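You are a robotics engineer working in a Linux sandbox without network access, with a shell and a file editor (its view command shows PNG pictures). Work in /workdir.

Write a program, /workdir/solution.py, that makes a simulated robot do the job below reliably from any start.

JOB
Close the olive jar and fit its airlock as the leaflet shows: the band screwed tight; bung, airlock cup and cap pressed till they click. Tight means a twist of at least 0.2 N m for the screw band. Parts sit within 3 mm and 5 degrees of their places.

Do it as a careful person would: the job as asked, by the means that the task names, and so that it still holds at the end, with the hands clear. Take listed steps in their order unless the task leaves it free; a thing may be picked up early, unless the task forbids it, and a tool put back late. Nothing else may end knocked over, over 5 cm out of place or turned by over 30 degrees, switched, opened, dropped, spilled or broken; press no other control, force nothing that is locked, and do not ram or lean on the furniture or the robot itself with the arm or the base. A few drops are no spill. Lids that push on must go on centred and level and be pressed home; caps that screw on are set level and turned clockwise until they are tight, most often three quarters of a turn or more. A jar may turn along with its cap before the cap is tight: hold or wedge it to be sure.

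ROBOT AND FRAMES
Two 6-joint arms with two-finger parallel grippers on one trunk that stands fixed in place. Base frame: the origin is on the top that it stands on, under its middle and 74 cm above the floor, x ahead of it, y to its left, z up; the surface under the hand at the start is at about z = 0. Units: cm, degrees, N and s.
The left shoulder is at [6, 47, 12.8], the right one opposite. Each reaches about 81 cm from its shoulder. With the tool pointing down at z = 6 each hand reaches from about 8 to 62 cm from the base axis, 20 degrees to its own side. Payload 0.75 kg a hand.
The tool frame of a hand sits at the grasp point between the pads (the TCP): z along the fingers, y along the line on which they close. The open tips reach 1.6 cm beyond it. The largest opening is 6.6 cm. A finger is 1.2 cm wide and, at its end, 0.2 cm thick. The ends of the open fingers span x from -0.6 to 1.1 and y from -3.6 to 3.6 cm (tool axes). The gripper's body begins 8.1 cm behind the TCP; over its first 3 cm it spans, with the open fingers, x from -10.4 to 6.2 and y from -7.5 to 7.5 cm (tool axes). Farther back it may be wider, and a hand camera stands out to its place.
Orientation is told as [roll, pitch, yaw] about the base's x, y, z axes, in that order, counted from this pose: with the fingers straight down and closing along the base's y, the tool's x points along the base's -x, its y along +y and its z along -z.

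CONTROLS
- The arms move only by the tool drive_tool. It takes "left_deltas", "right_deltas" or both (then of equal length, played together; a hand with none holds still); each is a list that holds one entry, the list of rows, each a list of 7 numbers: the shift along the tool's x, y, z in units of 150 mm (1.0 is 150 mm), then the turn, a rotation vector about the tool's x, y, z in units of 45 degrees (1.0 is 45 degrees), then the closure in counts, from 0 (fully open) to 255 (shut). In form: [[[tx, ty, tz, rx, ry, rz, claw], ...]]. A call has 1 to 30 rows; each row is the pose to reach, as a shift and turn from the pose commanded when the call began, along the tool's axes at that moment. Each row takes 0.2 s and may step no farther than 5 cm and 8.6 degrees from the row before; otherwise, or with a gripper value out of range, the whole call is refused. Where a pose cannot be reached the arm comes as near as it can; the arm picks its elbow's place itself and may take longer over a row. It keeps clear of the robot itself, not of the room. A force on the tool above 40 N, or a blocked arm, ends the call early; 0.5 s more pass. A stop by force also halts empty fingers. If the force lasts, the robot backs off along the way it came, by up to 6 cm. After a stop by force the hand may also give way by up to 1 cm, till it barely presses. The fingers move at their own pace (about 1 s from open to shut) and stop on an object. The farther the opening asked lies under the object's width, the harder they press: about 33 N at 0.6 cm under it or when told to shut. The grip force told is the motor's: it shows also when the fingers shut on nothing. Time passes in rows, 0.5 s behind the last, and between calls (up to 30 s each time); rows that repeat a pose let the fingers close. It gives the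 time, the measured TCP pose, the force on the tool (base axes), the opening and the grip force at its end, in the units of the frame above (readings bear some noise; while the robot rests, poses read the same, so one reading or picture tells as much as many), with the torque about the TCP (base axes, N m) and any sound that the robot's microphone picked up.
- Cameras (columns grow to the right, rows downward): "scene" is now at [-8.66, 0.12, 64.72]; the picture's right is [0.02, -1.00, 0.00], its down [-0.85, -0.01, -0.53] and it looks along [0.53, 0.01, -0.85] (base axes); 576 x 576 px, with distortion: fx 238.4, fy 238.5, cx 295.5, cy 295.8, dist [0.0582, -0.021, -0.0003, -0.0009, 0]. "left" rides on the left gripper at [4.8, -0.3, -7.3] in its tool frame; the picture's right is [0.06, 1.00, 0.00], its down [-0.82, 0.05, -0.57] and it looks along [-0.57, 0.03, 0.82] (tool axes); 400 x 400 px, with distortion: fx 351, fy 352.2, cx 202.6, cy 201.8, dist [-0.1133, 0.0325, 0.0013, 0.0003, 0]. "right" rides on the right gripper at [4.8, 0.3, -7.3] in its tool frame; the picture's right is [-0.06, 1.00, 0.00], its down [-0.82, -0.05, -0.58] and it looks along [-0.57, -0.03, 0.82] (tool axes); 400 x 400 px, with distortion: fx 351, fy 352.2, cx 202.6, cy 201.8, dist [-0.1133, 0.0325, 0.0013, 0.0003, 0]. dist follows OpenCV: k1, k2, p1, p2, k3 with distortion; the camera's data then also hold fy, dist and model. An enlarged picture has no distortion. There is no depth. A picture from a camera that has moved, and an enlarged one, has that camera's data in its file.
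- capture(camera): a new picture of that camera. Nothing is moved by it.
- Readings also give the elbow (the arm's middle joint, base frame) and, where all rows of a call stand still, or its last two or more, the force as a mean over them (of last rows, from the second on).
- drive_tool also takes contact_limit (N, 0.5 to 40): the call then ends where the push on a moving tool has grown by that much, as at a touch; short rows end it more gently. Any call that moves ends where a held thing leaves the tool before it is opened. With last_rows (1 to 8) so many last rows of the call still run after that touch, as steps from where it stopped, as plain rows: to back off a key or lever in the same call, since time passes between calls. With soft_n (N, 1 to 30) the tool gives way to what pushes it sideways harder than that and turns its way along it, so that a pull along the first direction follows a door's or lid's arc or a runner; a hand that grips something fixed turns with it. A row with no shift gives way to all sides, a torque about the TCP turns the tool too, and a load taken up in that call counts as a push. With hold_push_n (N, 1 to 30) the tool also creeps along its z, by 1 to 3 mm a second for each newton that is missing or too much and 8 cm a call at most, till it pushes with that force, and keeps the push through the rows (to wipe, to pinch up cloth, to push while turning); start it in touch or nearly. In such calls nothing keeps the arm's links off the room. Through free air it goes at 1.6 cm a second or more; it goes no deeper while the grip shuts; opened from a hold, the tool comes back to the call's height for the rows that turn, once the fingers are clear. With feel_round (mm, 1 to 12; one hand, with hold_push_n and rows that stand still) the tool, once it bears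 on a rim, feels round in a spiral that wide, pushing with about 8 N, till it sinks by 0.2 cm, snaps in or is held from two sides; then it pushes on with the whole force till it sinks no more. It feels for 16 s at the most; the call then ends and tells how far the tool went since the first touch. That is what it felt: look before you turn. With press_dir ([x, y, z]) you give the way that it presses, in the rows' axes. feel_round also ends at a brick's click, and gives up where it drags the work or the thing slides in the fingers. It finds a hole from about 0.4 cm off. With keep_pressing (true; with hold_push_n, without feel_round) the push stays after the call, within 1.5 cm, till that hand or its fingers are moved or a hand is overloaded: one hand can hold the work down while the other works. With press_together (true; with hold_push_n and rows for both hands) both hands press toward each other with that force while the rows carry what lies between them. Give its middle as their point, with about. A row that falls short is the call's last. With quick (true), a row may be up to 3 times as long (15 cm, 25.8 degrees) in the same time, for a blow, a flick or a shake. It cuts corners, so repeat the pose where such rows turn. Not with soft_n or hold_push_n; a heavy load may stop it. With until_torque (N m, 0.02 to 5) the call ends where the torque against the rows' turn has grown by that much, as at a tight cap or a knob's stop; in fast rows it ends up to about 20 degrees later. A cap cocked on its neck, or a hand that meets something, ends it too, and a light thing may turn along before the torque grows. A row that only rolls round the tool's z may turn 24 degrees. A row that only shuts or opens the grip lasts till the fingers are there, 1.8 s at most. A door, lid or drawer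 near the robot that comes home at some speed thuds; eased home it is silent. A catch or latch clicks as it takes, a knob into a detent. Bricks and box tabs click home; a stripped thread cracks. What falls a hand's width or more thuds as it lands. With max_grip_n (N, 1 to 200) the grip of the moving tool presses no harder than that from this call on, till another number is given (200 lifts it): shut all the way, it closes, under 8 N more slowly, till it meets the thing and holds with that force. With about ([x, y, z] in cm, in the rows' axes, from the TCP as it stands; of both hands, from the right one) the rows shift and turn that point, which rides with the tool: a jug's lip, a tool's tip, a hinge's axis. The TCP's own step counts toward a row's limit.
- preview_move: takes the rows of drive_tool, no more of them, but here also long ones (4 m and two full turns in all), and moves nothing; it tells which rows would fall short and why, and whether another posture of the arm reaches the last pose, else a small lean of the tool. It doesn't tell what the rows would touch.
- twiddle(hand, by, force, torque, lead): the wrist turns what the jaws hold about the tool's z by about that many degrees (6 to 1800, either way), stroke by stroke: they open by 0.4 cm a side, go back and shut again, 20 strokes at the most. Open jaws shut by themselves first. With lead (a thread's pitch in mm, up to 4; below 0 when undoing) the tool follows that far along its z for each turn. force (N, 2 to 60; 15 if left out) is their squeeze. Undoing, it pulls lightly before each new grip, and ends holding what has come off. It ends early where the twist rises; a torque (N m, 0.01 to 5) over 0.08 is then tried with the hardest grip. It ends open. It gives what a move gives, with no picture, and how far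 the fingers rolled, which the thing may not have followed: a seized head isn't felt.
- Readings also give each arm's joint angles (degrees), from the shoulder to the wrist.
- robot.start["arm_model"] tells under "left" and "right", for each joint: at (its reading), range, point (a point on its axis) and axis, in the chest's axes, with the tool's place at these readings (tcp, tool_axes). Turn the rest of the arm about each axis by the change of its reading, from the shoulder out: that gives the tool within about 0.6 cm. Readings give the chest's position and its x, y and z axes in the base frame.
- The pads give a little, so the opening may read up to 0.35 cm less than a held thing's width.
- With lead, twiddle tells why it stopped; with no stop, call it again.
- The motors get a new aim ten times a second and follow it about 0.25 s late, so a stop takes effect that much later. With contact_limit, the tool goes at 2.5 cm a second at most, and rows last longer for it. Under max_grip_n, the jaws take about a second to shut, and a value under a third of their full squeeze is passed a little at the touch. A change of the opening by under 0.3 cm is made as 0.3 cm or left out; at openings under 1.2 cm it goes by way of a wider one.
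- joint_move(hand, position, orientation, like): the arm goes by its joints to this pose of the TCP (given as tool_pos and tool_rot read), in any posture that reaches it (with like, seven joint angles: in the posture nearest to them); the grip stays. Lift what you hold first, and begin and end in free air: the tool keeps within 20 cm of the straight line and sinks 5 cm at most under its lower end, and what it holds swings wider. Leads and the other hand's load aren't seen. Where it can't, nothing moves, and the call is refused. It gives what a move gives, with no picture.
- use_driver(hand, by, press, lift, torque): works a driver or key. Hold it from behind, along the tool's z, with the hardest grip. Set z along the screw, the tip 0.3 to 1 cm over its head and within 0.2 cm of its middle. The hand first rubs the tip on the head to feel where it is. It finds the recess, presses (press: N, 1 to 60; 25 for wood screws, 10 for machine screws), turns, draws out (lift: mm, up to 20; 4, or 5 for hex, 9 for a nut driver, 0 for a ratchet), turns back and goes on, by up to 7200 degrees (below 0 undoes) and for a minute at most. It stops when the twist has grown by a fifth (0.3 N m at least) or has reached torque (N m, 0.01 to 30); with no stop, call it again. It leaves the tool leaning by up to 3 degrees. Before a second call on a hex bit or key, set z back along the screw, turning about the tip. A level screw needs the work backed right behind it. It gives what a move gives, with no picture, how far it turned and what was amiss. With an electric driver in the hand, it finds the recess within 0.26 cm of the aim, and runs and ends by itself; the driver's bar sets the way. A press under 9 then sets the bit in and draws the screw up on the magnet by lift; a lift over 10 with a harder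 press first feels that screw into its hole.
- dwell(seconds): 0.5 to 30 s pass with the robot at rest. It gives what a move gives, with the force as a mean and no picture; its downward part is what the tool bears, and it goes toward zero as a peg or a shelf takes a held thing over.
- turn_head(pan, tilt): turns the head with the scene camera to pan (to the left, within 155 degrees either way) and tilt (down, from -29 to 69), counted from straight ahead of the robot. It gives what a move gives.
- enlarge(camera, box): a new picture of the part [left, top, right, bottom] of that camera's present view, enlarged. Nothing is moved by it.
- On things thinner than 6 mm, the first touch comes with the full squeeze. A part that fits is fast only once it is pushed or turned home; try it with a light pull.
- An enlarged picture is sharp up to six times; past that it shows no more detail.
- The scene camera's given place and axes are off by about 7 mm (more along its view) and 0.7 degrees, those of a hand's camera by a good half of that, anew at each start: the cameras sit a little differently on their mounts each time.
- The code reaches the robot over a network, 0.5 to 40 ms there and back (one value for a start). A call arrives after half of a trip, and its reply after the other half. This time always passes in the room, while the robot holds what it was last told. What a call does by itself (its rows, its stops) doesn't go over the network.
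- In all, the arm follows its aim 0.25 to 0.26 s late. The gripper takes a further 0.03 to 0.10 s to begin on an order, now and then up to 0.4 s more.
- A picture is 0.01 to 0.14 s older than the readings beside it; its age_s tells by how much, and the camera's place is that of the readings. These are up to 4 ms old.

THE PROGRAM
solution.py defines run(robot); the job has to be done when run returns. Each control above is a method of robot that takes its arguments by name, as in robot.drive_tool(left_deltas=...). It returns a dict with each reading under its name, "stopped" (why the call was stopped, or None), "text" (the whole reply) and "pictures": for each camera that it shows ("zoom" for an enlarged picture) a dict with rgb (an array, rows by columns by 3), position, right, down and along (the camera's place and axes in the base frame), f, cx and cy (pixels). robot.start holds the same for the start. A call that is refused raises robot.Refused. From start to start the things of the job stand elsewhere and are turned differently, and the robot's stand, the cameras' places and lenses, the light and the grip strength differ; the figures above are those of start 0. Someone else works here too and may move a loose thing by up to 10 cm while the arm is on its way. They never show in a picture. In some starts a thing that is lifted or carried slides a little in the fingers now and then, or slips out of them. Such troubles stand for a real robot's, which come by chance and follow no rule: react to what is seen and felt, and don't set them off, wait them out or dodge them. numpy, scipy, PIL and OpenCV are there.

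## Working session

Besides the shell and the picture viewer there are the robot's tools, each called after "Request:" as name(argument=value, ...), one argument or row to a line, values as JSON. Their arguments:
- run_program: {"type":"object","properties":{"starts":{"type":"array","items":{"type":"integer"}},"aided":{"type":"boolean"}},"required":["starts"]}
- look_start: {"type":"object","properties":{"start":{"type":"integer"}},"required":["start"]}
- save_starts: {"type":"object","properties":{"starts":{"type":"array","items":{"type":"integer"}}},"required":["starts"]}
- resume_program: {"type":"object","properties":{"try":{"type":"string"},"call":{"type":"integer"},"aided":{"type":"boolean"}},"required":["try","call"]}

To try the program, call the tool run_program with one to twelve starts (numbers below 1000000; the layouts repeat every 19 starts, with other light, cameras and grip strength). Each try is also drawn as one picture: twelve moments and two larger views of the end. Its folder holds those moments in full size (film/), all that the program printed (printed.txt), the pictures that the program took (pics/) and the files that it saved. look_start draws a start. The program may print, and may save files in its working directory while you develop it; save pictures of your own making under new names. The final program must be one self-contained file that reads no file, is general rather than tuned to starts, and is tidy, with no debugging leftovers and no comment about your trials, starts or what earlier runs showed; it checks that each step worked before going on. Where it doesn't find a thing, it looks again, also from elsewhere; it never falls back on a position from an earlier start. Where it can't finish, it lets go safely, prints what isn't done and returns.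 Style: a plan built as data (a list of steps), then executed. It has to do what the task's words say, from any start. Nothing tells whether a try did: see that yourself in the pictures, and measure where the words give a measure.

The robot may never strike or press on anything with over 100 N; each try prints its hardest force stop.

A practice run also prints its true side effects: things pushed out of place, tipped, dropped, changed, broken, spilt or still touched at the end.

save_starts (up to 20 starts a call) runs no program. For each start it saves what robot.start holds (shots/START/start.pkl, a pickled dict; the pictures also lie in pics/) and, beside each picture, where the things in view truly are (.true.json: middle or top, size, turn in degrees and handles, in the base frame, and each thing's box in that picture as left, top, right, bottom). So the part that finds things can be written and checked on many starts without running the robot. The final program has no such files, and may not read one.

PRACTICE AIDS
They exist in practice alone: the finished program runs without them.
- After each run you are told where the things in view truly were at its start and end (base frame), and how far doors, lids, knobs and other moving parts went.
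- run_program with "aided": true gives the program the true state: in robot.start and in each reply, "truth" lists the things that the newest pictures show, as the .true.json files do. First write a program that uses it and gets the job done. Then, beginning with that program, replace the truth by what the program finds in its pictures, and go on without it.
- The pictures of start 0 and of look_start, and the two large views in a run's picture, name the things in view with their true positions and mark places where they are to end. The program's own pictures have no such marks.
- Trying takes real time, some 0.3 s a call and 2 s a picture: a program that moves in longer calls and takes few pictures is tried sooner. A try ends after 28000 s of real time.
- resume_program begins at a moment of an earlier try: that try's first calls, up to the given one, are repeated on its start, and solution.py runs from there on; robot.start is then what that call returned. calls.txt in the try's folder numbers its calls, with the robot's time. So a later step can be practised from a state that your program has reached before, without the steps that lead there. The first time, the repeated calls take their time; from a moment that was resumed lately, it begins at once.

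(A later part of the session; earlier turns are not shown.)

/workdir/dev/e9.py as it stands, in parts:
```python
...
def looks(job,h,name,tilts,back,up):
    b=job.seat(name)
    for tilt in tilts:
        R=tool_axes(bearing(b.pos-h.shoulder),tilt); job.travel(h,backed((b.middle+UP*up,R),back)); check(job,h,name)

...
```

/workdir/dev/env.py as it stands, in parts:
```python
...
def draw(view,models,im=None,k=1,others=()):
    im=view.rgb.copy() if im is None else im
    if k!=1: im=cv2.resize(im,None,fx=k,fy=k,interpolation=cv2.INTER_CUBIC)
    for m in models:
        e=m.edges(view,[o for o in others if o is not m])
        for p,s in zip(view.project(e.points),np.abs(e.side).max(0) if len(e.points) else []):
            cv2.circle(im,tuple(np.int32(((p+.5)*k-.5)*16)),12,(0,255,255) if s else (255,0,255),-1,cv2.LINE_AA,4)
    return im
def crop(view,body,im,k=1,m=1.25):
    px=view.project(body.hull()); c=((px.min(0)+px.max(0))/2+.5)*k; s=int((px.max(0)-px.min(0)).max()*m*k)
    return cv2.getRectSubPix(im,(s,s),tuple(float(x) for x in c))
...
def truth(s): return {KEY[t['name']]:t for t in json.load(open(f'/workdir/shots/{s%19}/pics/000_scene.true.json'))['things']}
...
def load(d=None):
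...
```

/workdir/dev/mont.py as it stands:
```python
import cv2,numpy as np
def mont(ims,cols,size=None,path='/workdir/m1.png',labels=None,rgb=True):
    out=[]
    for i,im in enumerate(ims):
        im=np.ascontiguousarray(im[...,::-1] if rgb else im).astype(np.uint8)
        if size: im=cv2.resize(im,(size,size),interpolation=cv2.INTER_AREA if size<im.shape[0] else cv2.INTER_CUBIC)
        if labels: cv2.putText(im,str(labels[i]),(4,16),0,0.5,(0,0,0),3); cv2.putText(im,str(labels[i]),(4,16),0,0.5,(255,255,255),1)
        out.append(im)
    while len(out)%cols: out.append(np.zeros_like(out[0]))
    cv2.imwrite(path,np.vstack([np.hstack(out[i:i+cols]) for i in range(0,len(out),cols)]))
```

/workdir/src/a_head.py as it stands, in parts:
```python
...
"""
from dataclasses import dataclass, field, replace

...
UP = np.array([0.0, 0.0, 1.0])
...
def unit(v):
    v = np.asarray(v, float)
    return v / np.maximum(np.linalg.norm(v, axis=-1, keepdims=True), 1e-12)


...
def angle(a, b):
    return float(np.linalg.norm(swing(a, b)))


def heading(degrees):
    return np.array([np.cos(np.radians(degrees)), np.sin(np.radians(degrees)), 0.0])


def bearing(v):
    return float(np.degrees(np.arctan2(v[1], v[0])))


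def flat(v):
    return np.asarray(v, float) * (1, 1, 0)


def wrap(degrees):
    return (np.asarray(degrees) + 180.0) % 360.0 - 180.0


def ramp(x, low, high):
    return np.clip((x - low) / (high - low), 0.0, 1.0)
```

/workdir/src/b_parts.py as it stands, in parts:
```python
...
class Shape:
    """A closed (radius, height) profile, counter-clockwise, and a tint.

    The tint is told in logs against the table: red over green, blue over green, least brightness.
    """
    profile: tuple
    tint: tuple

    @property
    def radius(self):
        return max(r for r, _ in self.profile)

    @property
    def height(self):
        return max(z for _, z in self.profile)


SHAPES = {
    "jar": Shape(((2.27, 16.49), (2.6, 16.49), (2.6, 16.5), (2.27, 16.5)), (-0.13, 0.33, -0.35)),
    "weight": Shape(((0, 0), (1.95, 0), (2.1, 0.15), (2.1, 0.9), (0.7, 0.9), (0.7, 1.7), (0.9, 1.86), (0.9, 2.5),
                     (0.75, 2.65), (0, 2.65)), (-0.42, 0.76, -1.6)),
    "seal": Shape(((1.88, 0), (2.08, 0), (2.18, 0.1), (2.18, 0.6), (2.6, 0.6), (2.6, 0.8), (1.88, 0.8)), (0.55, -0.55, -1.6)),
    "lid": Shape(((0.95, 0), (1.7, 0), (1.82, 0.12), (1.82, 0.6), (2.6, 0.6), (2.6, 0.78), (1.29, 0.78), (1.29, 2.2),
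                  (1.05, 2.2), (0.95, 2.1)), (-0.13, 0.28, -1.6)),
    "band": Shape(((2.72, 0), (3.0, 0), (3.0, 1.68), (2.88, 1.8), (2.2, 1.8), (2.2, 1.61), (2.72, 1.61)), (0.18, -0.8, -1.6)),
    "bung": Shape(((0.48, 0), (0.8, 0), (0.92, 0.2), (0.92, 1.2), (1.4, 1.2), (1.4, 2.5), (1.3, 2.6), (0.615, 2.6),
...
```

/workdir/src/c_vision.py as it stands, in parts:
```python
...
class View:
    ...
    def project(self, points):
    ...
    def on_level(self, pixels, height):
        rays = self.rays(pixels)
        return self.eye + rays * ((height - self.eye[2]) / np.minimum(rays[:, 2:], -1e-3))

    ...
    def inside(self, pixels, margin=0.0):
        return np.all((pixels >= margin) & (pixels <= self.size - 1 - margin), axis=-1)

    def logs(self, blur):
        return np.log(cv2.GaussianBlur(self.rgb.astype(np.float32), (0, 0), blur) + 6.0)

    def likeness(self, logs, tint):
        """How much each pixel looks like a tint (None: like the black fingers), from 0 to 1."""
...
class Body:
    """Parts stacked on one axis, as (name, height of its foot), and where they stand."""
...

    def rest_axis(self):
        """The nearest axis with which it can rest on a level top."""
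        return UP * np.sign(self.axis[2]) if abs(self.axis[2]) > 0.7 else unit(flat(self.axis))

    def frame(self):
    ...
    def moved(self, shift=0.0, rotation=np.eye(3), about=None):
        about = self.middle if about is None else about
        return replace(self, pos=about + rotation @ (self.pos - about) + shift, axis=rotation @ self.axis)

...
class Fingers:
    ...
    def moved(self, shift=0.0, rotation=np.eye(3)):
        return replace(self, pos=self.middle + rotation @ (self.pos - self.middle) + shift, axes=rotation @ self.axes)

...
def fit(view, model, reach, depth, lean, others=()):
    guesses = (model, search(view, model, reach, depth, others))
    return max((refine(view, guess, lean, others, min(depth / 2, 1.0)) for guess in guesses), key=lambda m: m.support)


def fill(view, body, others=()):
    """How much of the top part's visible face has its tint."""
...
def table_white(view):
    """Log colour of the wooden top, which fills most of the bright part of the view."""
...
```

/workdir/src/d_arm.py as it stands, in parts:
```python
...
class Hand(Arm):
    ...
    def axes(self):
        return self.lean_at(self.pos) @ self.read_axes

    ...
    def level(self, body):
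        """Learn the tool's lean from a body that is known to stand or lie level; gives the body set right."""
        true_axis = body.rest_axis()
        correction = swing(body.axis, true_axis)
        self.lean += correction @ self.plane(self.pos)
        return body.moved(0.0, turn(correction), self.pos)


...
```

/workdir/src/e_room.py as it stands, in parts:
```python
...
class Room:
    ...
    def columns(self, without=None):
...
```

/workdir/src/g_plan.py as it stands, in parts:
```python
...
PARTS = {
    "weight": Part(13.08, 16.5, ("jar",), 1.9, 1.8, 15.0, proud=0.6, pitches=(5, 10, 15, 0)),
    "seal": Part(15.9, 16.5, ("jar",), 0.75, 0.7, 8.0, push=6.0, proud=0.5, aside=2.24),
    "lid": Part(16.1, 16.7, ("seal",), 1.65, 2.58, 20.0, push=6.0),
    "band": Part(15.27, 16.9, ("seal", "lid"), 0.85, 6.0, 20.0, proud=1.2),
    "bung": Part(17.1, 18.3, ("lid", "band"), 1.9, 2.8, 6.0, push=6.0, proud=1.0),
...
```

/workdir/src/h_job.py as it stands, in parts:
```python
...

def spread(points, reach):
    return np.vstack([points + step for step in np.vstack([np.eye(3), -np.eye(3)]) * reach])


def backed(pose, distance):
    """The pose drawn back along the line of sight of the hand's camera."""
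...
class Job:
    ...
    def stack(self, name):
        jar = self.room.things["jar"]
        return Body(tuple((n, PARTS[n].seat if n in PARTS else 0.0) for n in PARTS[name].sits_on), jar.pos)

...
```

View /workdir/m1.png

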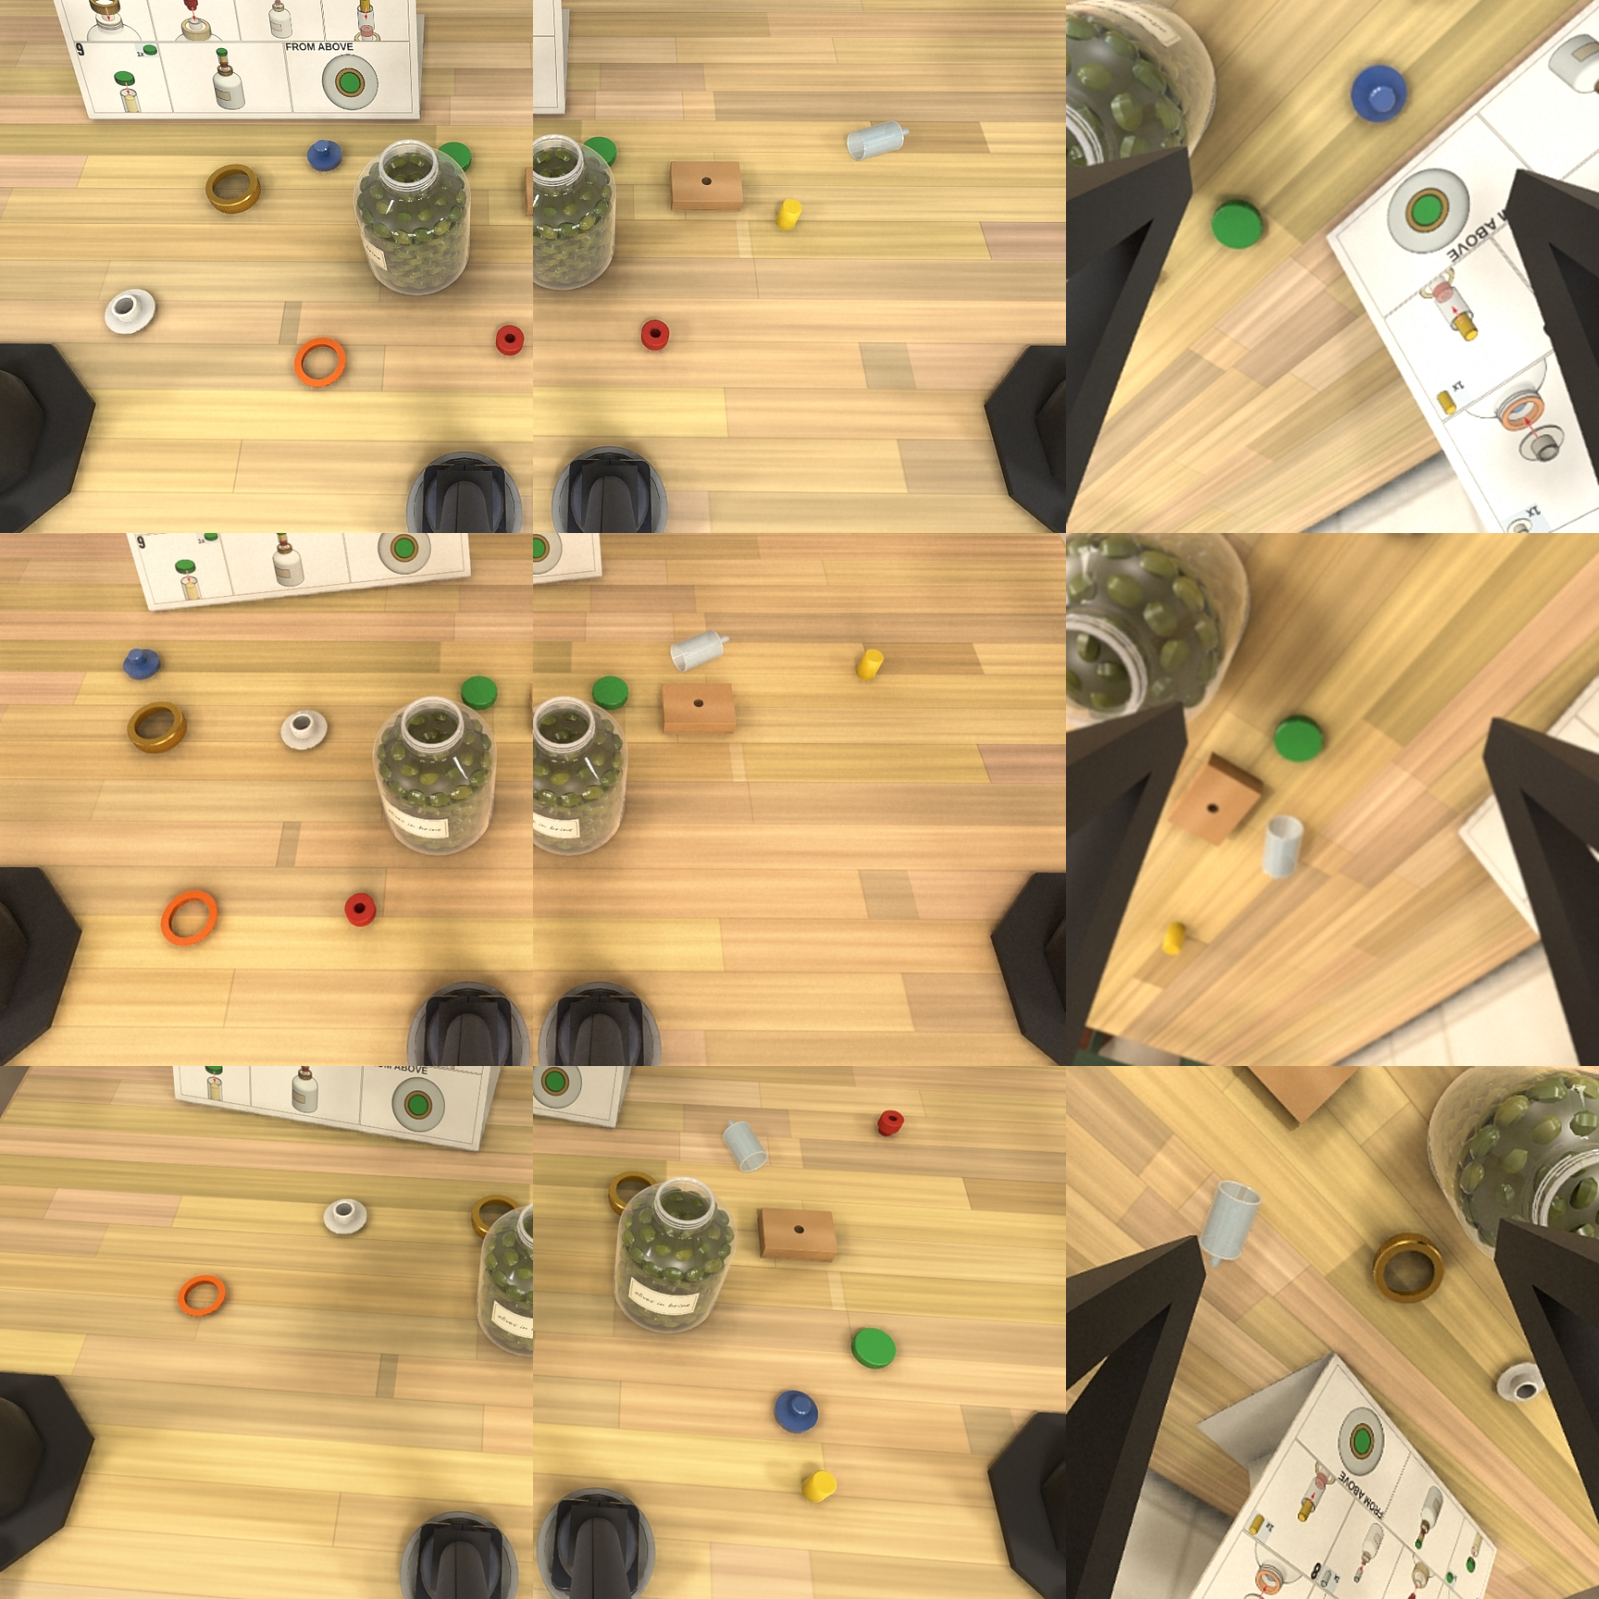

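```bash
cd /workdir && python3 - <<'E'
p='src/b_parts.py'; s=open(p).read()
s=s.replace('''        return max(z for _, z in self.profile)
''','''        return max(z for _, z in self.profile)

    @property
    def rests(self):
        """Ways to rest on a level top, upright first: the axis's angle from upright and the foot's height."""
        corners = cv2.convexHull(np.float32(self.profile + ((0, 0), (0, self.height))))[:, 0].astype(float)
        sides = np.roll(corners, -1, 0) - corners
        outward = unit(sides[:, ::-1] * (1, -1))
        return sorted((np.degrees(np.arccos(-n[1])), c @ n) for c, side, n in zip(corners, sides, outward)
                      if np.linalg.norm(side) > 0.7 and n[0] > -0.5)
''')
open(p,'w').write(s)
p='src/c_vision.py'; s=open(p).read()
s=s.replace('''    def rest_axis(self):
        """The nearest axis with which it can rest on a level top."""
        return UP * np.sign(self.axis[2]) if abs(self.axis[2]) > 0.7 else unit(flat(self.axis))
''','''    @property
    def slant(self):
        return angle(UP, self.axis)

    def rest(self):
        """The nearest axis with which it can rest on a level top, and its foot's height then."""
        slant, height = min(SHAPES[self.parts[0][0]].rests, key=lambda rest: abs(rest[0] - self.slant))
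        return slanted(slant, bearing(self.axis)), height
''')
s=s.replace('''    def logs(self, blur):''','''    def around(self, points):
        """The piece of the view that holds the points."""
        pixels = np.clip(self.project(points), 0, self.size - 1).astype(int)
        low, high = np.maximum(pixels.min(0) - 8, 0), pixels.max(0) + 8
        piece = copy(self)
        piece.rgb, piece.centre = self.rgb[low[1]:high[1], low[0]:high[0]], self.centre - low
        piece.size = np.array(piece.rgb.shape[1::-1])
        piece.fingers = [(*plane, outline - np.float32(low)) for *plane, outline in self.fingers]
        return piece

    def logs(self, blur):''')
open(p,'w').write(s)
p='src/a_head.py'; s=open(p).read()
s=s.replace("from dataclasses","from copy import copy\nfrom dataclasses")
s=s.replace('''def bearing(v):''','''def slanted(slant, azimuth):
    """The direction so many degrees from upright, towards an azimuth."""
    return np.cos(np.radians(slant)) * UP + np.sin(np.radians(slant)) * heading(azimuth)


def bearing(v):''')
s=s.replace('''def ramp(''','''def spread(points, reach):
    return np.vstack([points + step for step in np.vstack([np.eye(3), -np.eye(3)]) * reach])


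def ramp(''')
open(p,'w').write(s)
p='src/d_arm.py'; s=open(p).read()
s=s.replace("true_axis = body.rest_axis()","true_axis = body.rest()[0]")
open(p,'w').write(s)
p='src/h_job.py'; s=open(p).read()
s=s.replace('''def spread(points, reach):
    return np.vstack([points + step for step in np.vstack([np.eye(3), -np.eye(3)]) * reach])


''','')
open(p,'w').write(s)
E
cat > src/cc_chart.py <<'E'


# ---------------------------------------------------------------- finding things on the table

CELL = 0.25
TABLE = np.stack(np.meshgrid(np.arange(-14, 68, CELL), np.arange(-66, 66, CELL), 0.0, indexing="ij"), -1)[:, :, 0]
LEAFLET_WIDTH, LEAFLET_HEIGHT, LEAFLET_DEPTH = 42.0, 27.0, 19.5


def identify(view, name, pixel, reach):
    """The part that shows near a pixel, in whichever way it rests on the table."""
    view = view.around(spread(view.on_level(pixel, 1.5), 6.0 + reach))
    ray, best, most = unit(view.on_level(pixel, 1.5)[0] - view.eye), None, -np.inf
    return best


def reshaped(mask, operation, radius):
    size = 2 * int(radius / CELL) + 1
    return cv2.morphologyEx(mask.astype(np.uint8), operation, cv2.getStructuringElement(cv2.MORPH_ELLIPSE, (size, size))) > 0


def blobs(mask, least, most):
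    """The table's points under each patch of a mask with an area in that range, the largest first."""
    count, labels = cv2.connectedComponents(mask.astype(np.uint8))
    areas = np.bincount(labels.ravel()) * CELL ** 2
    return [TABLE[labels == k] for k in np.argsort(-areas) if k and least < areas[k] < most]


class Chart:
    """The table top as one view shows it; bulk is what is neither wood nor small enough to be a part."""

    def __init__(self, view):
        self.view = view
        pixels = view.project(TABLE).astype(np.float32)
        self.seen = view.inside(pixels, 2) & ((TABLE - view.eye) @ view.axes[:, 2] > 5.0)
        self.logs = cv2.remap(view.logs(1.0), pixels, None, cv2.INTER_LINEAR)
        self.red, self.blue = np.moveaxis(self.logs[..., ::2] - self.logs[..., 1:2] - view.white[:2], -1, 0)
        self.light = self.logs[..., 0] - view.white[2]
        self.wood = self.seen & (np.abs(self.red) < 0.16) & (np.abs(self.blue) < 0.18) & (self.light > -0.45)
        self.bulk = reshaped(~self.wood, cv2.MORPH_OPEN, 3.7)
E
cd dev && python3 - <<'E'
from env import *
for n in SHAPES:
    if n!='jar': print(n,np.round(SHAPES[n].rests,2).tolist())
ims=[]
for s in (1,6,11):
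    S=load(f'/workdir/runs/021_start{s}'); v0=[x['view'] for x in S if x['tag']=='scene'][0]; w=table_white(v0)
    for x in S:
        if x['tag'] in('scene','tile','hand'):
            v=x['view']
            if x['tag']!='hand': v.white=w
            c=Chart(v); im=np.clip(np.exp(c.logs)-6,0,255).astype(np.uint8); im[~c.wood]=im[~c.wood]*.5+np.array([0,0,127]); im[c.bulk]=im[c.bulk]*.7+np.array([76,0,0])
            sq=np.zeros((528,528,3),np.uint8); sq[:328]=im[::-1,::-1]; ims.append(sq)
mont(ims,4,400)
E
```

```text
weight [[0.0, 0.0], [90.0, 2.1], [126.87, 2.22], [180.0, 2.65]]
seal [[0.0, 0.0], [180.0, 0.8]]
lid [[0.0, 0.0], [33.69, 0.94], [132.69, 2.44], [180.0, 2.2]]
band [[0.0, 0.0], [90.0, 3.0], [180.0, 1.8]]
bung [[0.0, 0.0], [64.36, 0.74], [90.0, 1.4], [180.0, 2.6]]
cup [[52.31, 0.27], [90.0, 1.8], [180.0, 7.02]]
float [[0.0, 0.0], [90.0, 1.1], [180.0, 3.4]]
cap [[0.0, 0.0], [90.0, 2.09], [180.0, 1.2]]Traceback (most recent call last):
  File "<stdin>", line 11, in <module>
NameError: name 'Chart' is not defined. Did you mean: 'Part'?
```

View /workdir/m1.png

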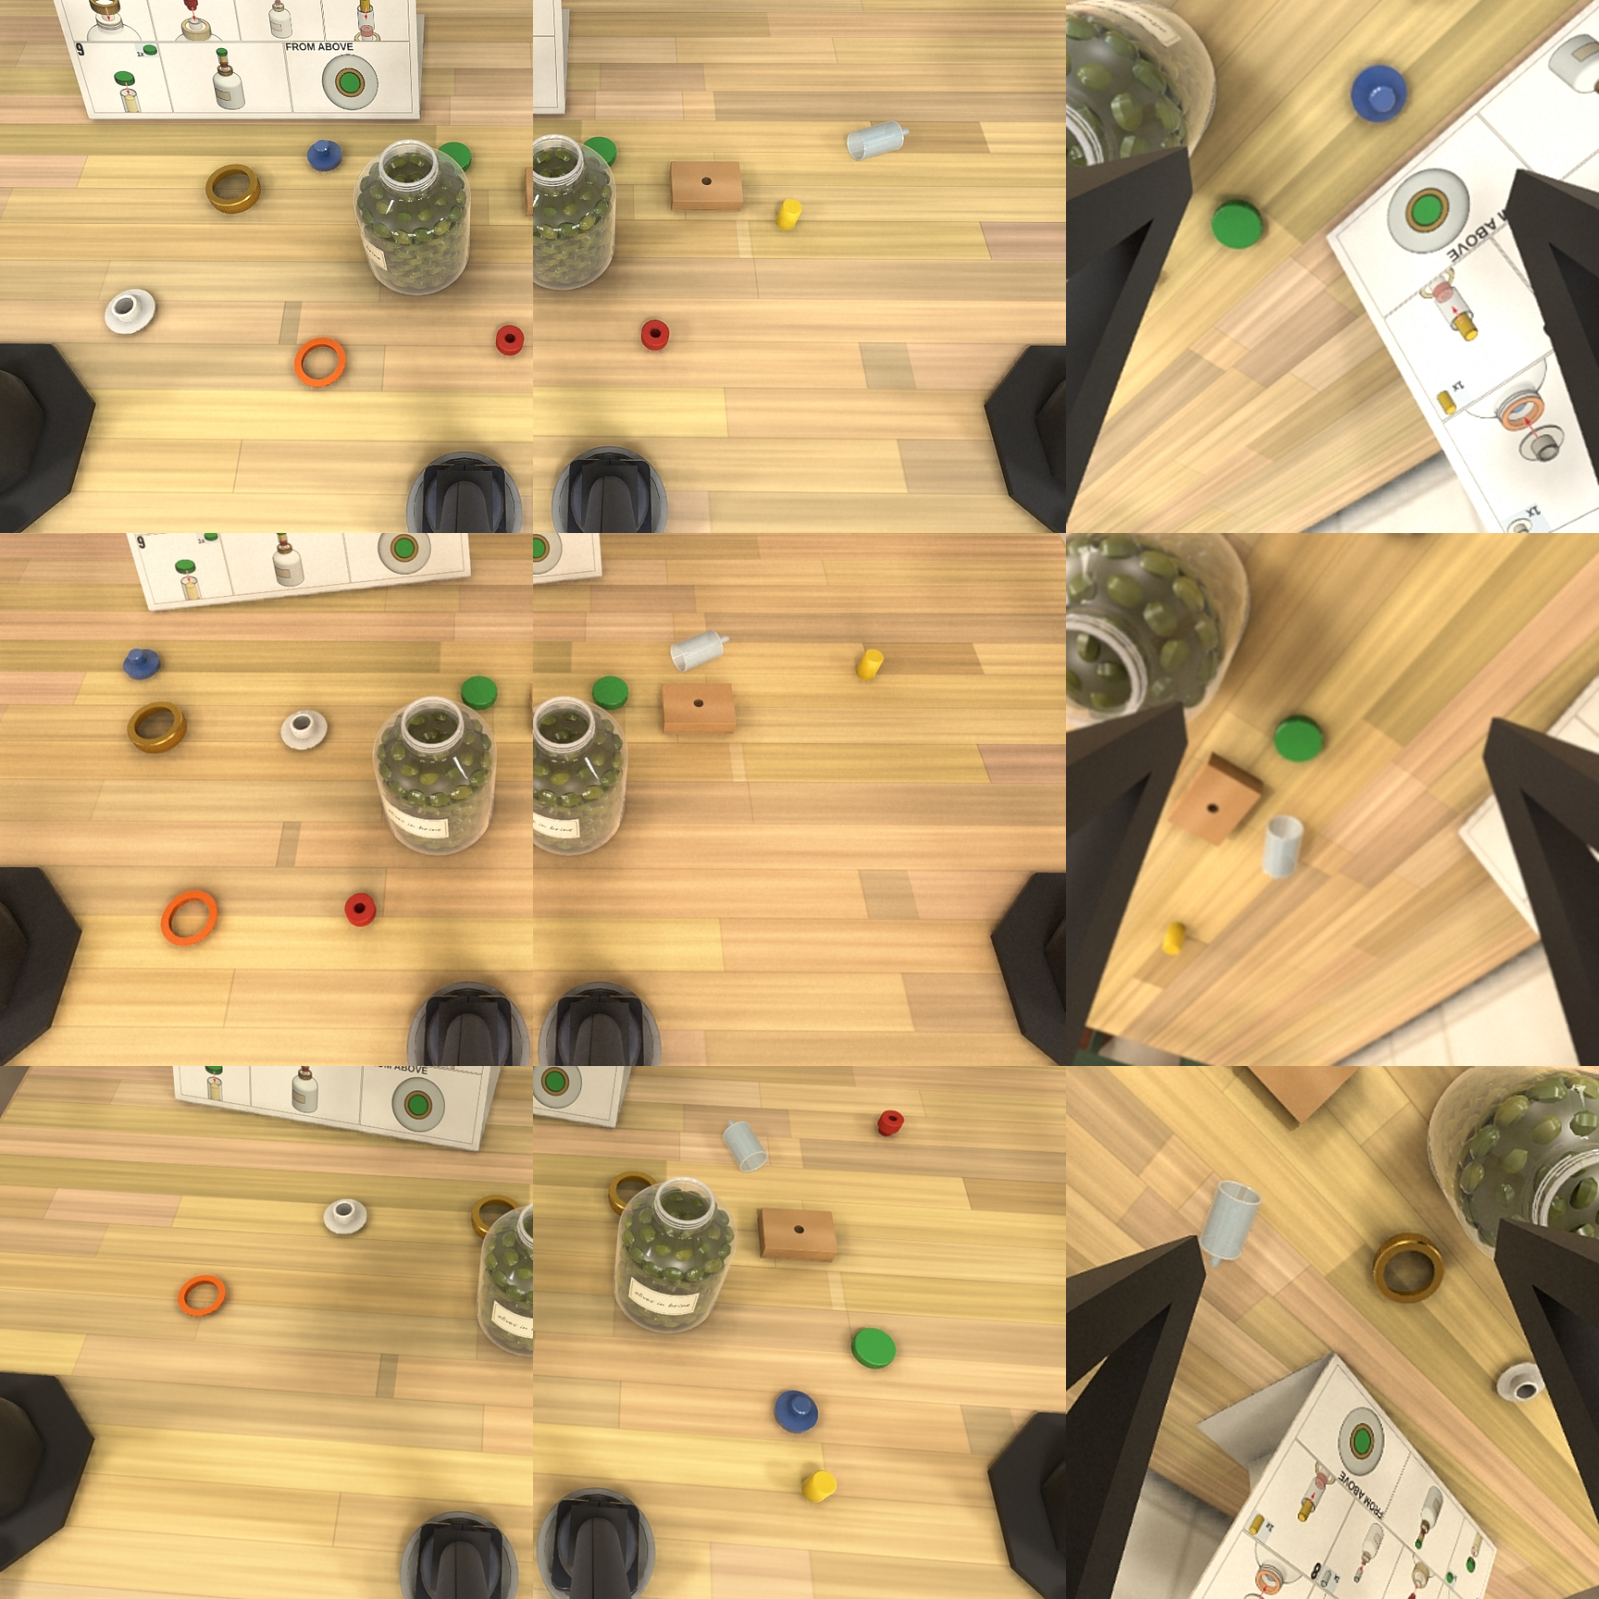

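```bash
cd /workdir && mv src/e_room.py src/f_room.py && mv src/d_arm.py src/e_arm.py && mv src/cc_chart.py src/d_chart.py && cat > src/b_parts.py <<'E'
# ---------------------------------------------------------------- the parts

@dataclass(frozen=True)
class Shape:
    """A part as it looks."""
    profile: tuple              # closed and counter-clockwise, as (radius, height)
    tint: tuple                 # logs against the table: red over green, blue over green, least brightness
    rests: tuple = ((0, 0),)    # ways to rest on a level top, as (slant of its axis, height of its foot)

    @property
    def radius(self):
        return max(r for r, _ in self.profile)

    @property
    def height(self):
        return max(z for _, z in self.profile)


SHAPES = {
    "jar": Shape(((2.27, 16.49), (2.6, 16.49), (2.6, 16.5), (2.27, 16.5)), (-0.13, 0.33, -0.35)),
    "weight": Shape(((0, 0), (1.95, 0), (2.1, 0.15), (2.1, 0.9), (0.7, 0.9), (0.7, 1.7), (0.9, 1.86), (0.9, 2.5),
                     (0.75, 2.65), (0, 2.65)),
                    (-0.42, 0.76, -1.6), ((0, 0), (127, 2.22), (180, 2.65))),
    "seal": Shape(((1.88, 0), (2.08, 0), (2.18, 0.1), (2.18, 0.6), (2.6, 0.6), (2.6, 0.8), (1.88, 0.8)),
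                  (0.55, -0.55, -1.6), ((0, 0), (180, 0.8))),
    "lid": Shape(((0.95, 0), (1.7, 0), (1.82, 0.12), (1.82, 0.6), (2.6, 0.6), (2.6, 0.78), (1.29, 0.78), (1.29, 2.2),
                  (1.05, 2.2), (0.95, 2.1)),
                 (-0.13, 0.28, -1.6), ((0, 0), (133, 2.44), (180, 2.2))),
    "band": Shape(((2.72, 0), (3.0, 0), (3.0, 1.68), (2.88, 1.8), (2.2, 1.8), (2.2, 1.61), (2.72, 1.61)),
                  (0.18, -0.8, -1.6), ((0, 0), (90, 3.0), (180, 1.8))),
    "bung": Shape(((0.48, 0), (0.8, 0), (0.92, 0.2), (0.92, 1.2), (1.4, 1.2), (1.4, 2.5), (1.3, 2.6), (0.615, 2.6),
                   (0.48, 2.465)),
                  (1.05, 0.0, -1.6), ((0, 0), (64, 0.74), (90, 1.4), (180, 2.6))),
    "cup": Shape(((0, 0), (0.32, 0), (0.44, 0.12), (0.44, 1.8), (1.72, 1.8), (1.8, 1.88), (1.8, 7.02), (1.67, 7.02),
                  (1.61, 6.96), (1.61, 2.0), (0, 2.0)),
                 (-0.21, 0.35, -1.6), ((90, 1.8), (180, 7.02))),
    "float": Shape(((0.945, 0), (1.1, 0), (1.1, 3.27), (0.97, 3.4), (0, 3.4), (0, 3.2), (0.945, 3.2)),
                   (0.01, -0.98, -1.6), ((0, 0), (90, 1.1), (180, 3.4))),
    "cap": Shape(((1.85, 0), (2.09, 0), (2.09, 1.13), (2.02, 1.2), (0, 1.2), (0, 1.0), (1.85, 1.0)),
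                 (-0.98, -0.45, -1.6), ((0, 0), (90, 2.09), (180, 1.2))),
}
E
cd dev && cat > t14.py <<'E'
from env import *
ims=[]
for s in map(int,sys.argv[1:]):
    S=load(f'/workdir/runs/021_start{s}'); v0=[x['view'] for x in S if x['tag']=='scene'][0]; w=table_white(v0)
    for x in S:
        if x['tag'] in('scene','tile','hand'):
            v=x['view']
            if x['tag']!='hand': v.white=w
            c=Chart(v); im=np.clip(np.exp(c.logs)-6,0,255).astype(np.uint8); im[~c.wood]=im[~c.wood]*.5+np.array([0,0,127]); im[c.bulk]=im[c.bulk]*.7+np.array([76,0,0])
            ims.append(im[::-1,::-1])
im=np.vstack([np.hstack(ims[i:i+4]) for i in range(0,len(ims),4)]); cv2.imwrite('/workdir/m1.png',cv2.resize(im[...,::-1],None,fx=.75,fy=.75,interpolation=cv2.INTER_AREA))
E
rm /workdir/m1.png; python3 t14.py 1 6 11
```

```text
(no output)
```

View /workdir/m1.png

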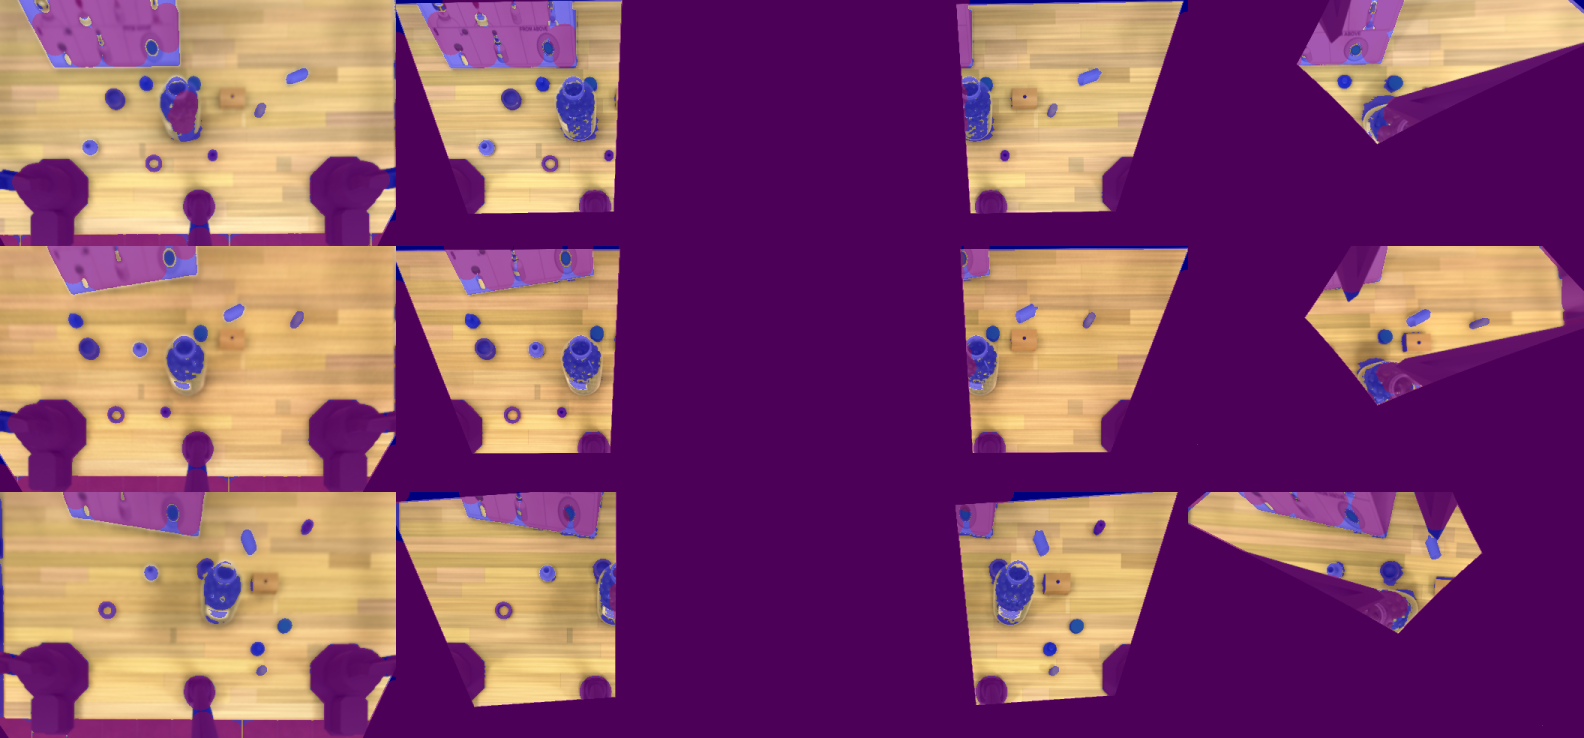

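```bash
cd /workdir && cat > src/d_chart.py <<'E'


# ---------------------------------------------------------------- finding things on the table

CELL = 0.25
TABLE = np.stack(np.meshgrid(np.arange(-14, 68, CELL), np.arange(-66, 66, CELL), 0.0, indexing="ij"), -1)[:, :, 0]
LEAFLET_WIDTH, LEAFLET_DEPTH, LEAFLET_HEIGHT = 42.0, 19.5, 27.0


def lifted(view, point, height):
    """Where the view's ray to a point has that height."""
    return view.eye + (point - view.eye) * (height - view.eye[2]) / (point[2] - view.eye[2])


def identify(view, name, point):
    """The part that shows in the direction of a point, in whichever way it rests on the table."""
    view = view.around(spread(lifted(view, point, 1.5)[None], 7.5))
    best, most = None, -np.inf
    for number, (slant, height) in enumerate(SHAPES[name].rests):
        for azimuth in range(0, 360, 30 if slant % 180 else 360):
            guess = Body(((name, 0.0),), height * UP, slanted(slant, azimuth))
            guess = guess.moved(lifted(view, point, guess.middle[2]) - guess.middle)
            if slant % 180 and fill(view, guess) < 0.5:
                continue
            body = fit(view, guess, 1.2, 0.5, 10.0 if slant % 180 else 1.0)
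            merit = body.support + 0.5 * fill(view, body) - 0.1 * bool(number)
            if merit > most:
                body = replace(body, axis=slanted(slant, bearing(body.axis)))
                best, most = body.moved(lifted(view, body.middle, guess.middle[2]) - body.middle), merit
    return best if most > 0.9 else None


def reshaped(mask, operation, radius):
    size = 2 * int(radius / CELL) + 1
    return cv2.morphologyEx(mask.astype(np.uint8), operation, cv2.getStructuringElement(cv2.MORPH_ELLIPSE, (size, size))) > 0


def patches(mask, least, most=np.inf):
    """The connected patches of a mask whose area lies in that range, the largest first."""
    labels = cv2.connectedComponents(mask.astype(np.uint8))[1]
    areas = np.bincount(labels.ravel()) * CELL ** 2
    return [labels == k for k in np.argsort(-areas) if k and least < areas[k] < most]


class Chart:
    """The table top as one view shows it; bulk is what is neither wood nor small enough to be a part."""

    def __init__(self, view):
        self.view = view
        pixels = view.project(TABLE).astype(np.float32)
        self.seen = view.inside(pixels, 2) & ((TABLE - view.eye) @ view.axes[:, 2] > 5.0)
        self.logs = cv2.remap(view.logs(1.0), pixels, None, cv2.INTER_LINEAR)
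        self.red, self.blue = np.moveaxis(self.logs[..., ::2] - self.logs[..., 1:2] - view.white[:2], -1, 0)
        self.light = self.logs[..., 0] - view.white[2]
        wood = self.seen & (np.abs(self.red) < 0.16) & (np.abs(self.blue) < 0.18) & (self.light > -0.5)
        self.wood = np.sum(patches(reshaped(wood, cv2.MORPH_OPEN, 0.5), 60.0) + [0 * wood], axis=0) > 0
        self.bulk = reshaped(~self.wood, cv2.MORPH_OPEN, 4.0)

    def part(self, name):
        like = (self.view.likeness(self.logs, SHAPES[name].tint) > 0.5) & ~self.bulk
        found = [identify(self.view, name, TABLE[patch].mean(0))
                 for patch in patches(reshaped(like, cv2.MORPH_CLOSE, 0.5), 3.0, 60.0)[:3]]
        return max(filter(None, found), key=lambda body: body.support, default=None)

    def jar(self):
        olives = self.seen & (self.light < -0.55) & (np.abs(self.blue) < 0.25) & (np.abs(self.red + 0.13) < 0.17)
        for patch in patches(reshaped(reshaped(olives, cv2.MORPH_CLOSE, 1.0), cv2.MORPH_OPEN, 3.0), 50.0, 400.0):
            if self.seen[reshaped(patch, cv2.MORPH_DILATE, 2.0)].all():
                return Body((("jar", 0.0),), flat(lifted(self.view, TABLE[patch].mean(0), 10.0)))
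        return None

    def holder(self):
        """The wooden block, told by its dark hole, as a column."""
        for patch in patches(self.seen & (self.light < -0.6), 0.3, 3.0):
            ring = reshaped(patch, cv2.MORPH_DILATE, 1.75) & ~reshaped(patch, cv2.MORPH_DILATE, 0.75)
            if self.wood[ring].mean() > 0.85 and np.median(self.red[ring]) > 0.03:
                return [(*lifted(self.view, TABLE[patch].mean(0), 2.2)[:2], 4.6, 2.2)]
        return []

    def leaflet(self):
        """The tent of white card behind its front edge, as columns."""
        paper = self.bulk & self.seen & (self.blue > 0.12) & (self.light > -0.35)
        for patch in patches(reshaped(reshaped(paper, cv2.MORPH_CLOSE, 2.0), cv2.MORPH_OPEN, 3.0), 100.0)[:1]:
            hull = cv2.approxPolyDP(cv2.convexHull(np.float32(TABLE[patch][:, :2])), 1.0, True)[:, 0]
            corners = np.column_stack([hull, np.zeros(len(hull))])
            sides = np.roll(corners, -1, 0) - corners
            front = np.argmax((np.cross(UP, sides) * unit(flat(corners - self.view.eye))).sum(1))
            middle, along = corners[front] + sides[front] / 2, unit(sides[front])
            half = max(LEAFLET_WIDTH - np.linalg.norm(sides[front]) / 2 - 3.0, LEAFLET_WIDTH / 2)
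            return [(*(middle + a * along + share * LEAFLET_DEPTH * np.cross(UP, along))[:2], 1.5,
                     LEAFLET_HEIGHT * min(1.15 - abs(2 * share - 1), 1.0))
                    for a in np.linspace(-half, half, 20) for share in np.linspace(0.05, 0.95, 7)]
        return []
E
cd dev && cat > t15.py <<'E'
from env import *
import multiprocessing as mp
def one(d):
    s=int(d.split('start')[1]); T=truth(s); out=[]
    S=load(d); v0=[x['view'] for x in S if x['tag']=='scene'][0]; w=table_white(v0); t0=time.process_time()
    best={}
    for k,x in enumerate([x for x in S if x['tag'] in('scene','tile','hand')]):
        v=x['view']
        if x['tag']!='hand': v.white=w
        c=Chart(v)
        if x['tag']=='scene':
            L=np.array(c.leaflet()); j=c.jar()
            out.append(f"L {L[:,:2].mean(0)-T['leaflet']['centre'][:2] if 'leaflet' in T else L[:,:2].mean(0)} len {np.linalg.norm(L[0,:2]-L[-7,:2]):.0f} yaw {wrap(bearing(L[-7]-L[0])-(T['leaflet']['yaw'] if 'leaflet' in T else 0)):.0f} jar {(j.pos-T['jar']['centre'])[:2] if j else None}" if len(L) else 'NO LEAFLET'); continue
        j=c.jar() if x['tag']=='tile' else None; H=c.holder()
        if j: out.append(f"jar{k} {(j.pos-T['jar']['centre'])[:2]}")
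        if H: out.append(f"H{k} {np.linalg.norm(np.array(H[0][:2])-T['holder']['centre'][:2]):.1f}")
        for n in PARTS:
            b=c.part(n)
            if b:
                e=np.linalg.norm(b.middle-T[n]['centre']) if n in T else -1; bad=e>2.2 or abs(b.slant-SHAPES[n].rests[0][0])>1 or (n=='cup' and abs(wrap(bearing(b.axis)-T[n]['yaw']+90))>8)
                best.setdefault(n,[]).append(f"{k}:{b.support:.2f}"+(f"!!e{e:.1f} sl{b.slant:.0f}" if bad else ''))
    return f"{s} {time.process_time()-t0:.0f}s "+' '.join(out)+'\n     '+' '.join(f"{n}[{','.join(best.get(n,['MISSING']))}]" for n in PARTS)
if __name__=='__main__':
    with mp.Pool(2) as p:
        for r in p.imap(one,sorted(sum([glob.glob(f'/workdir/runs/{a}_*') for a in sys.argv[1:]],[]))): print(r)
E
OMP_NUM_THREADS=1 python3 t15.py 021
```

```text
0 44s L [-0.66  2.09] len 42 yaw -0 jar [-29.4   43.06] jar2 [-1.74  0.25] H2 0.9
     weight[1:0.87,2:0.89] seal[1:0.99] lid[1:0.99,2:0.62!!e29.2 sl133,3:0.53!!e30.0 sl133] band[1:0.98] bung[2:1.00] cup[1:0.64!!e31.5 sl90,2:0.60] float[1:1.00,2:1.00] cap[2:1.00]
1 48s L [-0.98  1.67] len 42 yaw 0 jar [-22.04  35.17] jar1 [-2.18 -0.43] H2 1.4 H3 19.6
     weight[1:0.97,3:0.92!!e3.5 sl0] seal[1:0.99] lid[1:1.00,2:0.54!!e71.6 sl133] band[1:0.99] bung[1:1.00,2:1.00] cup[2:0.91,3:0.63!!e46.9 sl0] float[2:0.97] cap[1:0.91,2:0.91,3:1.00!!e3.6 sl90]
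10 42s L [0.84 1.65] len 42 yaw -2 jar [-12.05  45.13] jar2 [0.12 0.22] H2 0.6
     weight[1:0.92,3:0.93] seal[2:0.98,3:0.99] lid[2:0.99] band[1:0.98] bung[2:1.00] cup[2:0.80] float[2:0.93] cap[2:1.00]
11 52s L [66.12 20.44] len 42 yaw -99 jar [-19.92  47.21] jar2 [ 0.9  -0.61] H2 1.3
     weight[2:0.90] seal[1:0.99] lid[1:0.99,2:0.51!!e34.5 sl0,3:0.91!!e2.4 sl0] band[1:0.72,2:0.73,3:0.97] bung[2:1.00] cup[1:0.48!!e17.2 sl90,2:0.85,3:0.83] float[2:0.89] cap[2:0.95]
2 58s L [-0.28  1.09] len 42 yaw 1 jar [-23.73  44.05] jar2 [-0.8  -0.43] H2 0.8
     weight[1:0.81] seal[1:0.98] lid[1:0.93,2:0.93,3:0.97] band[1:0.99] bung[2:1.00,3:1.00] cup[1:0.92,2:0.50!!e20.5 sl90,3:0.46!!e70.4 sl90] float[2:0.97] cap[2:0.93]
3 43s L [0.05 1.87] len 42 yaw 0 jar [-22.01  39.85] jar1 [-1.04  0.17] H2 0.4
     weight[1:0.89] seal[1:0.99] lid[1:1.00,2:0.74!!e30.5 sl133] band[1:0.99] bung[2:1.00] cup[1:0.63!!e61.7 sl90,2:0.92] float[1:1.00,2:0.99] cap[2:1.00]
4 43s L [1.29 2.31] len 42 yaw -1 jar [-18.28 -49.39] jar1 [-1.65  0.82] H2 0.8
     weight[1:0.92] seal[1:0.97] lid[1:0.81,3:0.99] band[1:0.96] bung[2:1.00] cup[1:0.54!!e27.7 sl90,2:0.89] float[2:0.95] cap[2:0.94]
5 54s L [1.63 0.5 ] len 42 yaw 0 jar [-8.82 33.99] jar1 [1.09 0.12] H2 0.8 H3 1.8
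     weight[1:0.93,3:0.96!!e2.3 sl0] seal[1:0.99] lid[2:0.98,3:0.95] band[1:0.99] bung[2:1.00,3:0.99] cup[2:0.72] float[2:1.00] cap[2:1.00,3:1.00]
6 57s L [0.95 0.95] len 42 yaw 0 jar [-16.01  37.9 ] jar1 [0.32 0.17] H2 0.2 H3 1.6
     weight[1:0.98] seal[1:0.99] lid[1:0.99,3:0.55!!e30.7 sl133] band[1:0.97] bung[1:0.97] cup[2:0.82,3:0.81!!e3.8 sl90] float[2:0.97,3:0.97!!e2.4 sl90] cap[1:0.99,2:0.99,3:0.98]
7 37s L [0.25 2.19] len 46 yaw -0 jar [-32.95  36.44] jar1 [-3.23 -0.49] H2 0.6
     weight[1:0.81] seal[1:0.99] lid[1:0.89,3:0.69!!e23.7 sl0] band[1:0.98] bung[2:1.00] cup[2:0.74] float[2:1.00!!e0.6 sl90] cap[1:1.00,2:1.00]
8 58s L [67.99 19.5 ] len 52 yaw -88 jar [-21.52  47.98] H1 87.4 jar2 [-0.57 -0.17] H2 0.4
     weight[1:0.87,2:0.96!!e0.6 sl127] seal[1:1.00,2:1.00,3:0.89!!e2.3 sl0] lid[1:0.99,2:0.61!!e40.2 sl133,3:0.53!!e50.1 sl133] band[1:0.97] bung[2:1.00] cup[1:0.76!!e1.7 sl90,2:0.82,3:0.73!!e2.2 sl90] float[2:1.00] cap[2:0.99]
9 47s L [0.15 4.07] len 43 yaw 0 jar [-2.48  0.66] jar1 [-2.6   0.38] H2 1.4
     weight[1:0.88] seal[1:0.95] lid[1:0.97] band[1:0.98] bung[1:1.00,3:0.93] cup[2:0.81,3:0.53!!e38.2 sl90] float[1:0.99,2:0.96] cap[2:0.98]
```

```bash
cd /workdir/dev && cat > t16.py <<'E'
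from env import *
ims=[]
for s,k,n in ((0,2,'cup'),(5,2,'cup'),(7,2,'cup'),(8,1,'cup'),(0,2,'jar'),(7,1,'jar'),(9,1,'jar'),(11,2,'jar')):
    S=[x for x in load(f'/workdir/runs/021_start{s}') if x['tag'] in('scene','tile')]; v=S[k]['view']; v.white=table_white(S[0]['view']); c=Chart(v)
    if n=='jar':
        SHAPES['glass']=Shape(((0,0),(5.3,0),(5.75,.5),(5.75,11.3),(4.9,12.9),(2.6,14.2),(2.6,16.5),(0,16.5)),(-0.13,0.1,-1.6))
        b=Body((('glass',0.),),flat(truth(s)['jar']['centre']))
    else: b=c.part(n)
    ims.append(crop(v,b,draw(v,[b],k=3),3,1.2))
mont(ims,4,400)
E
python3 t16.py
```

```text
(no output)
```

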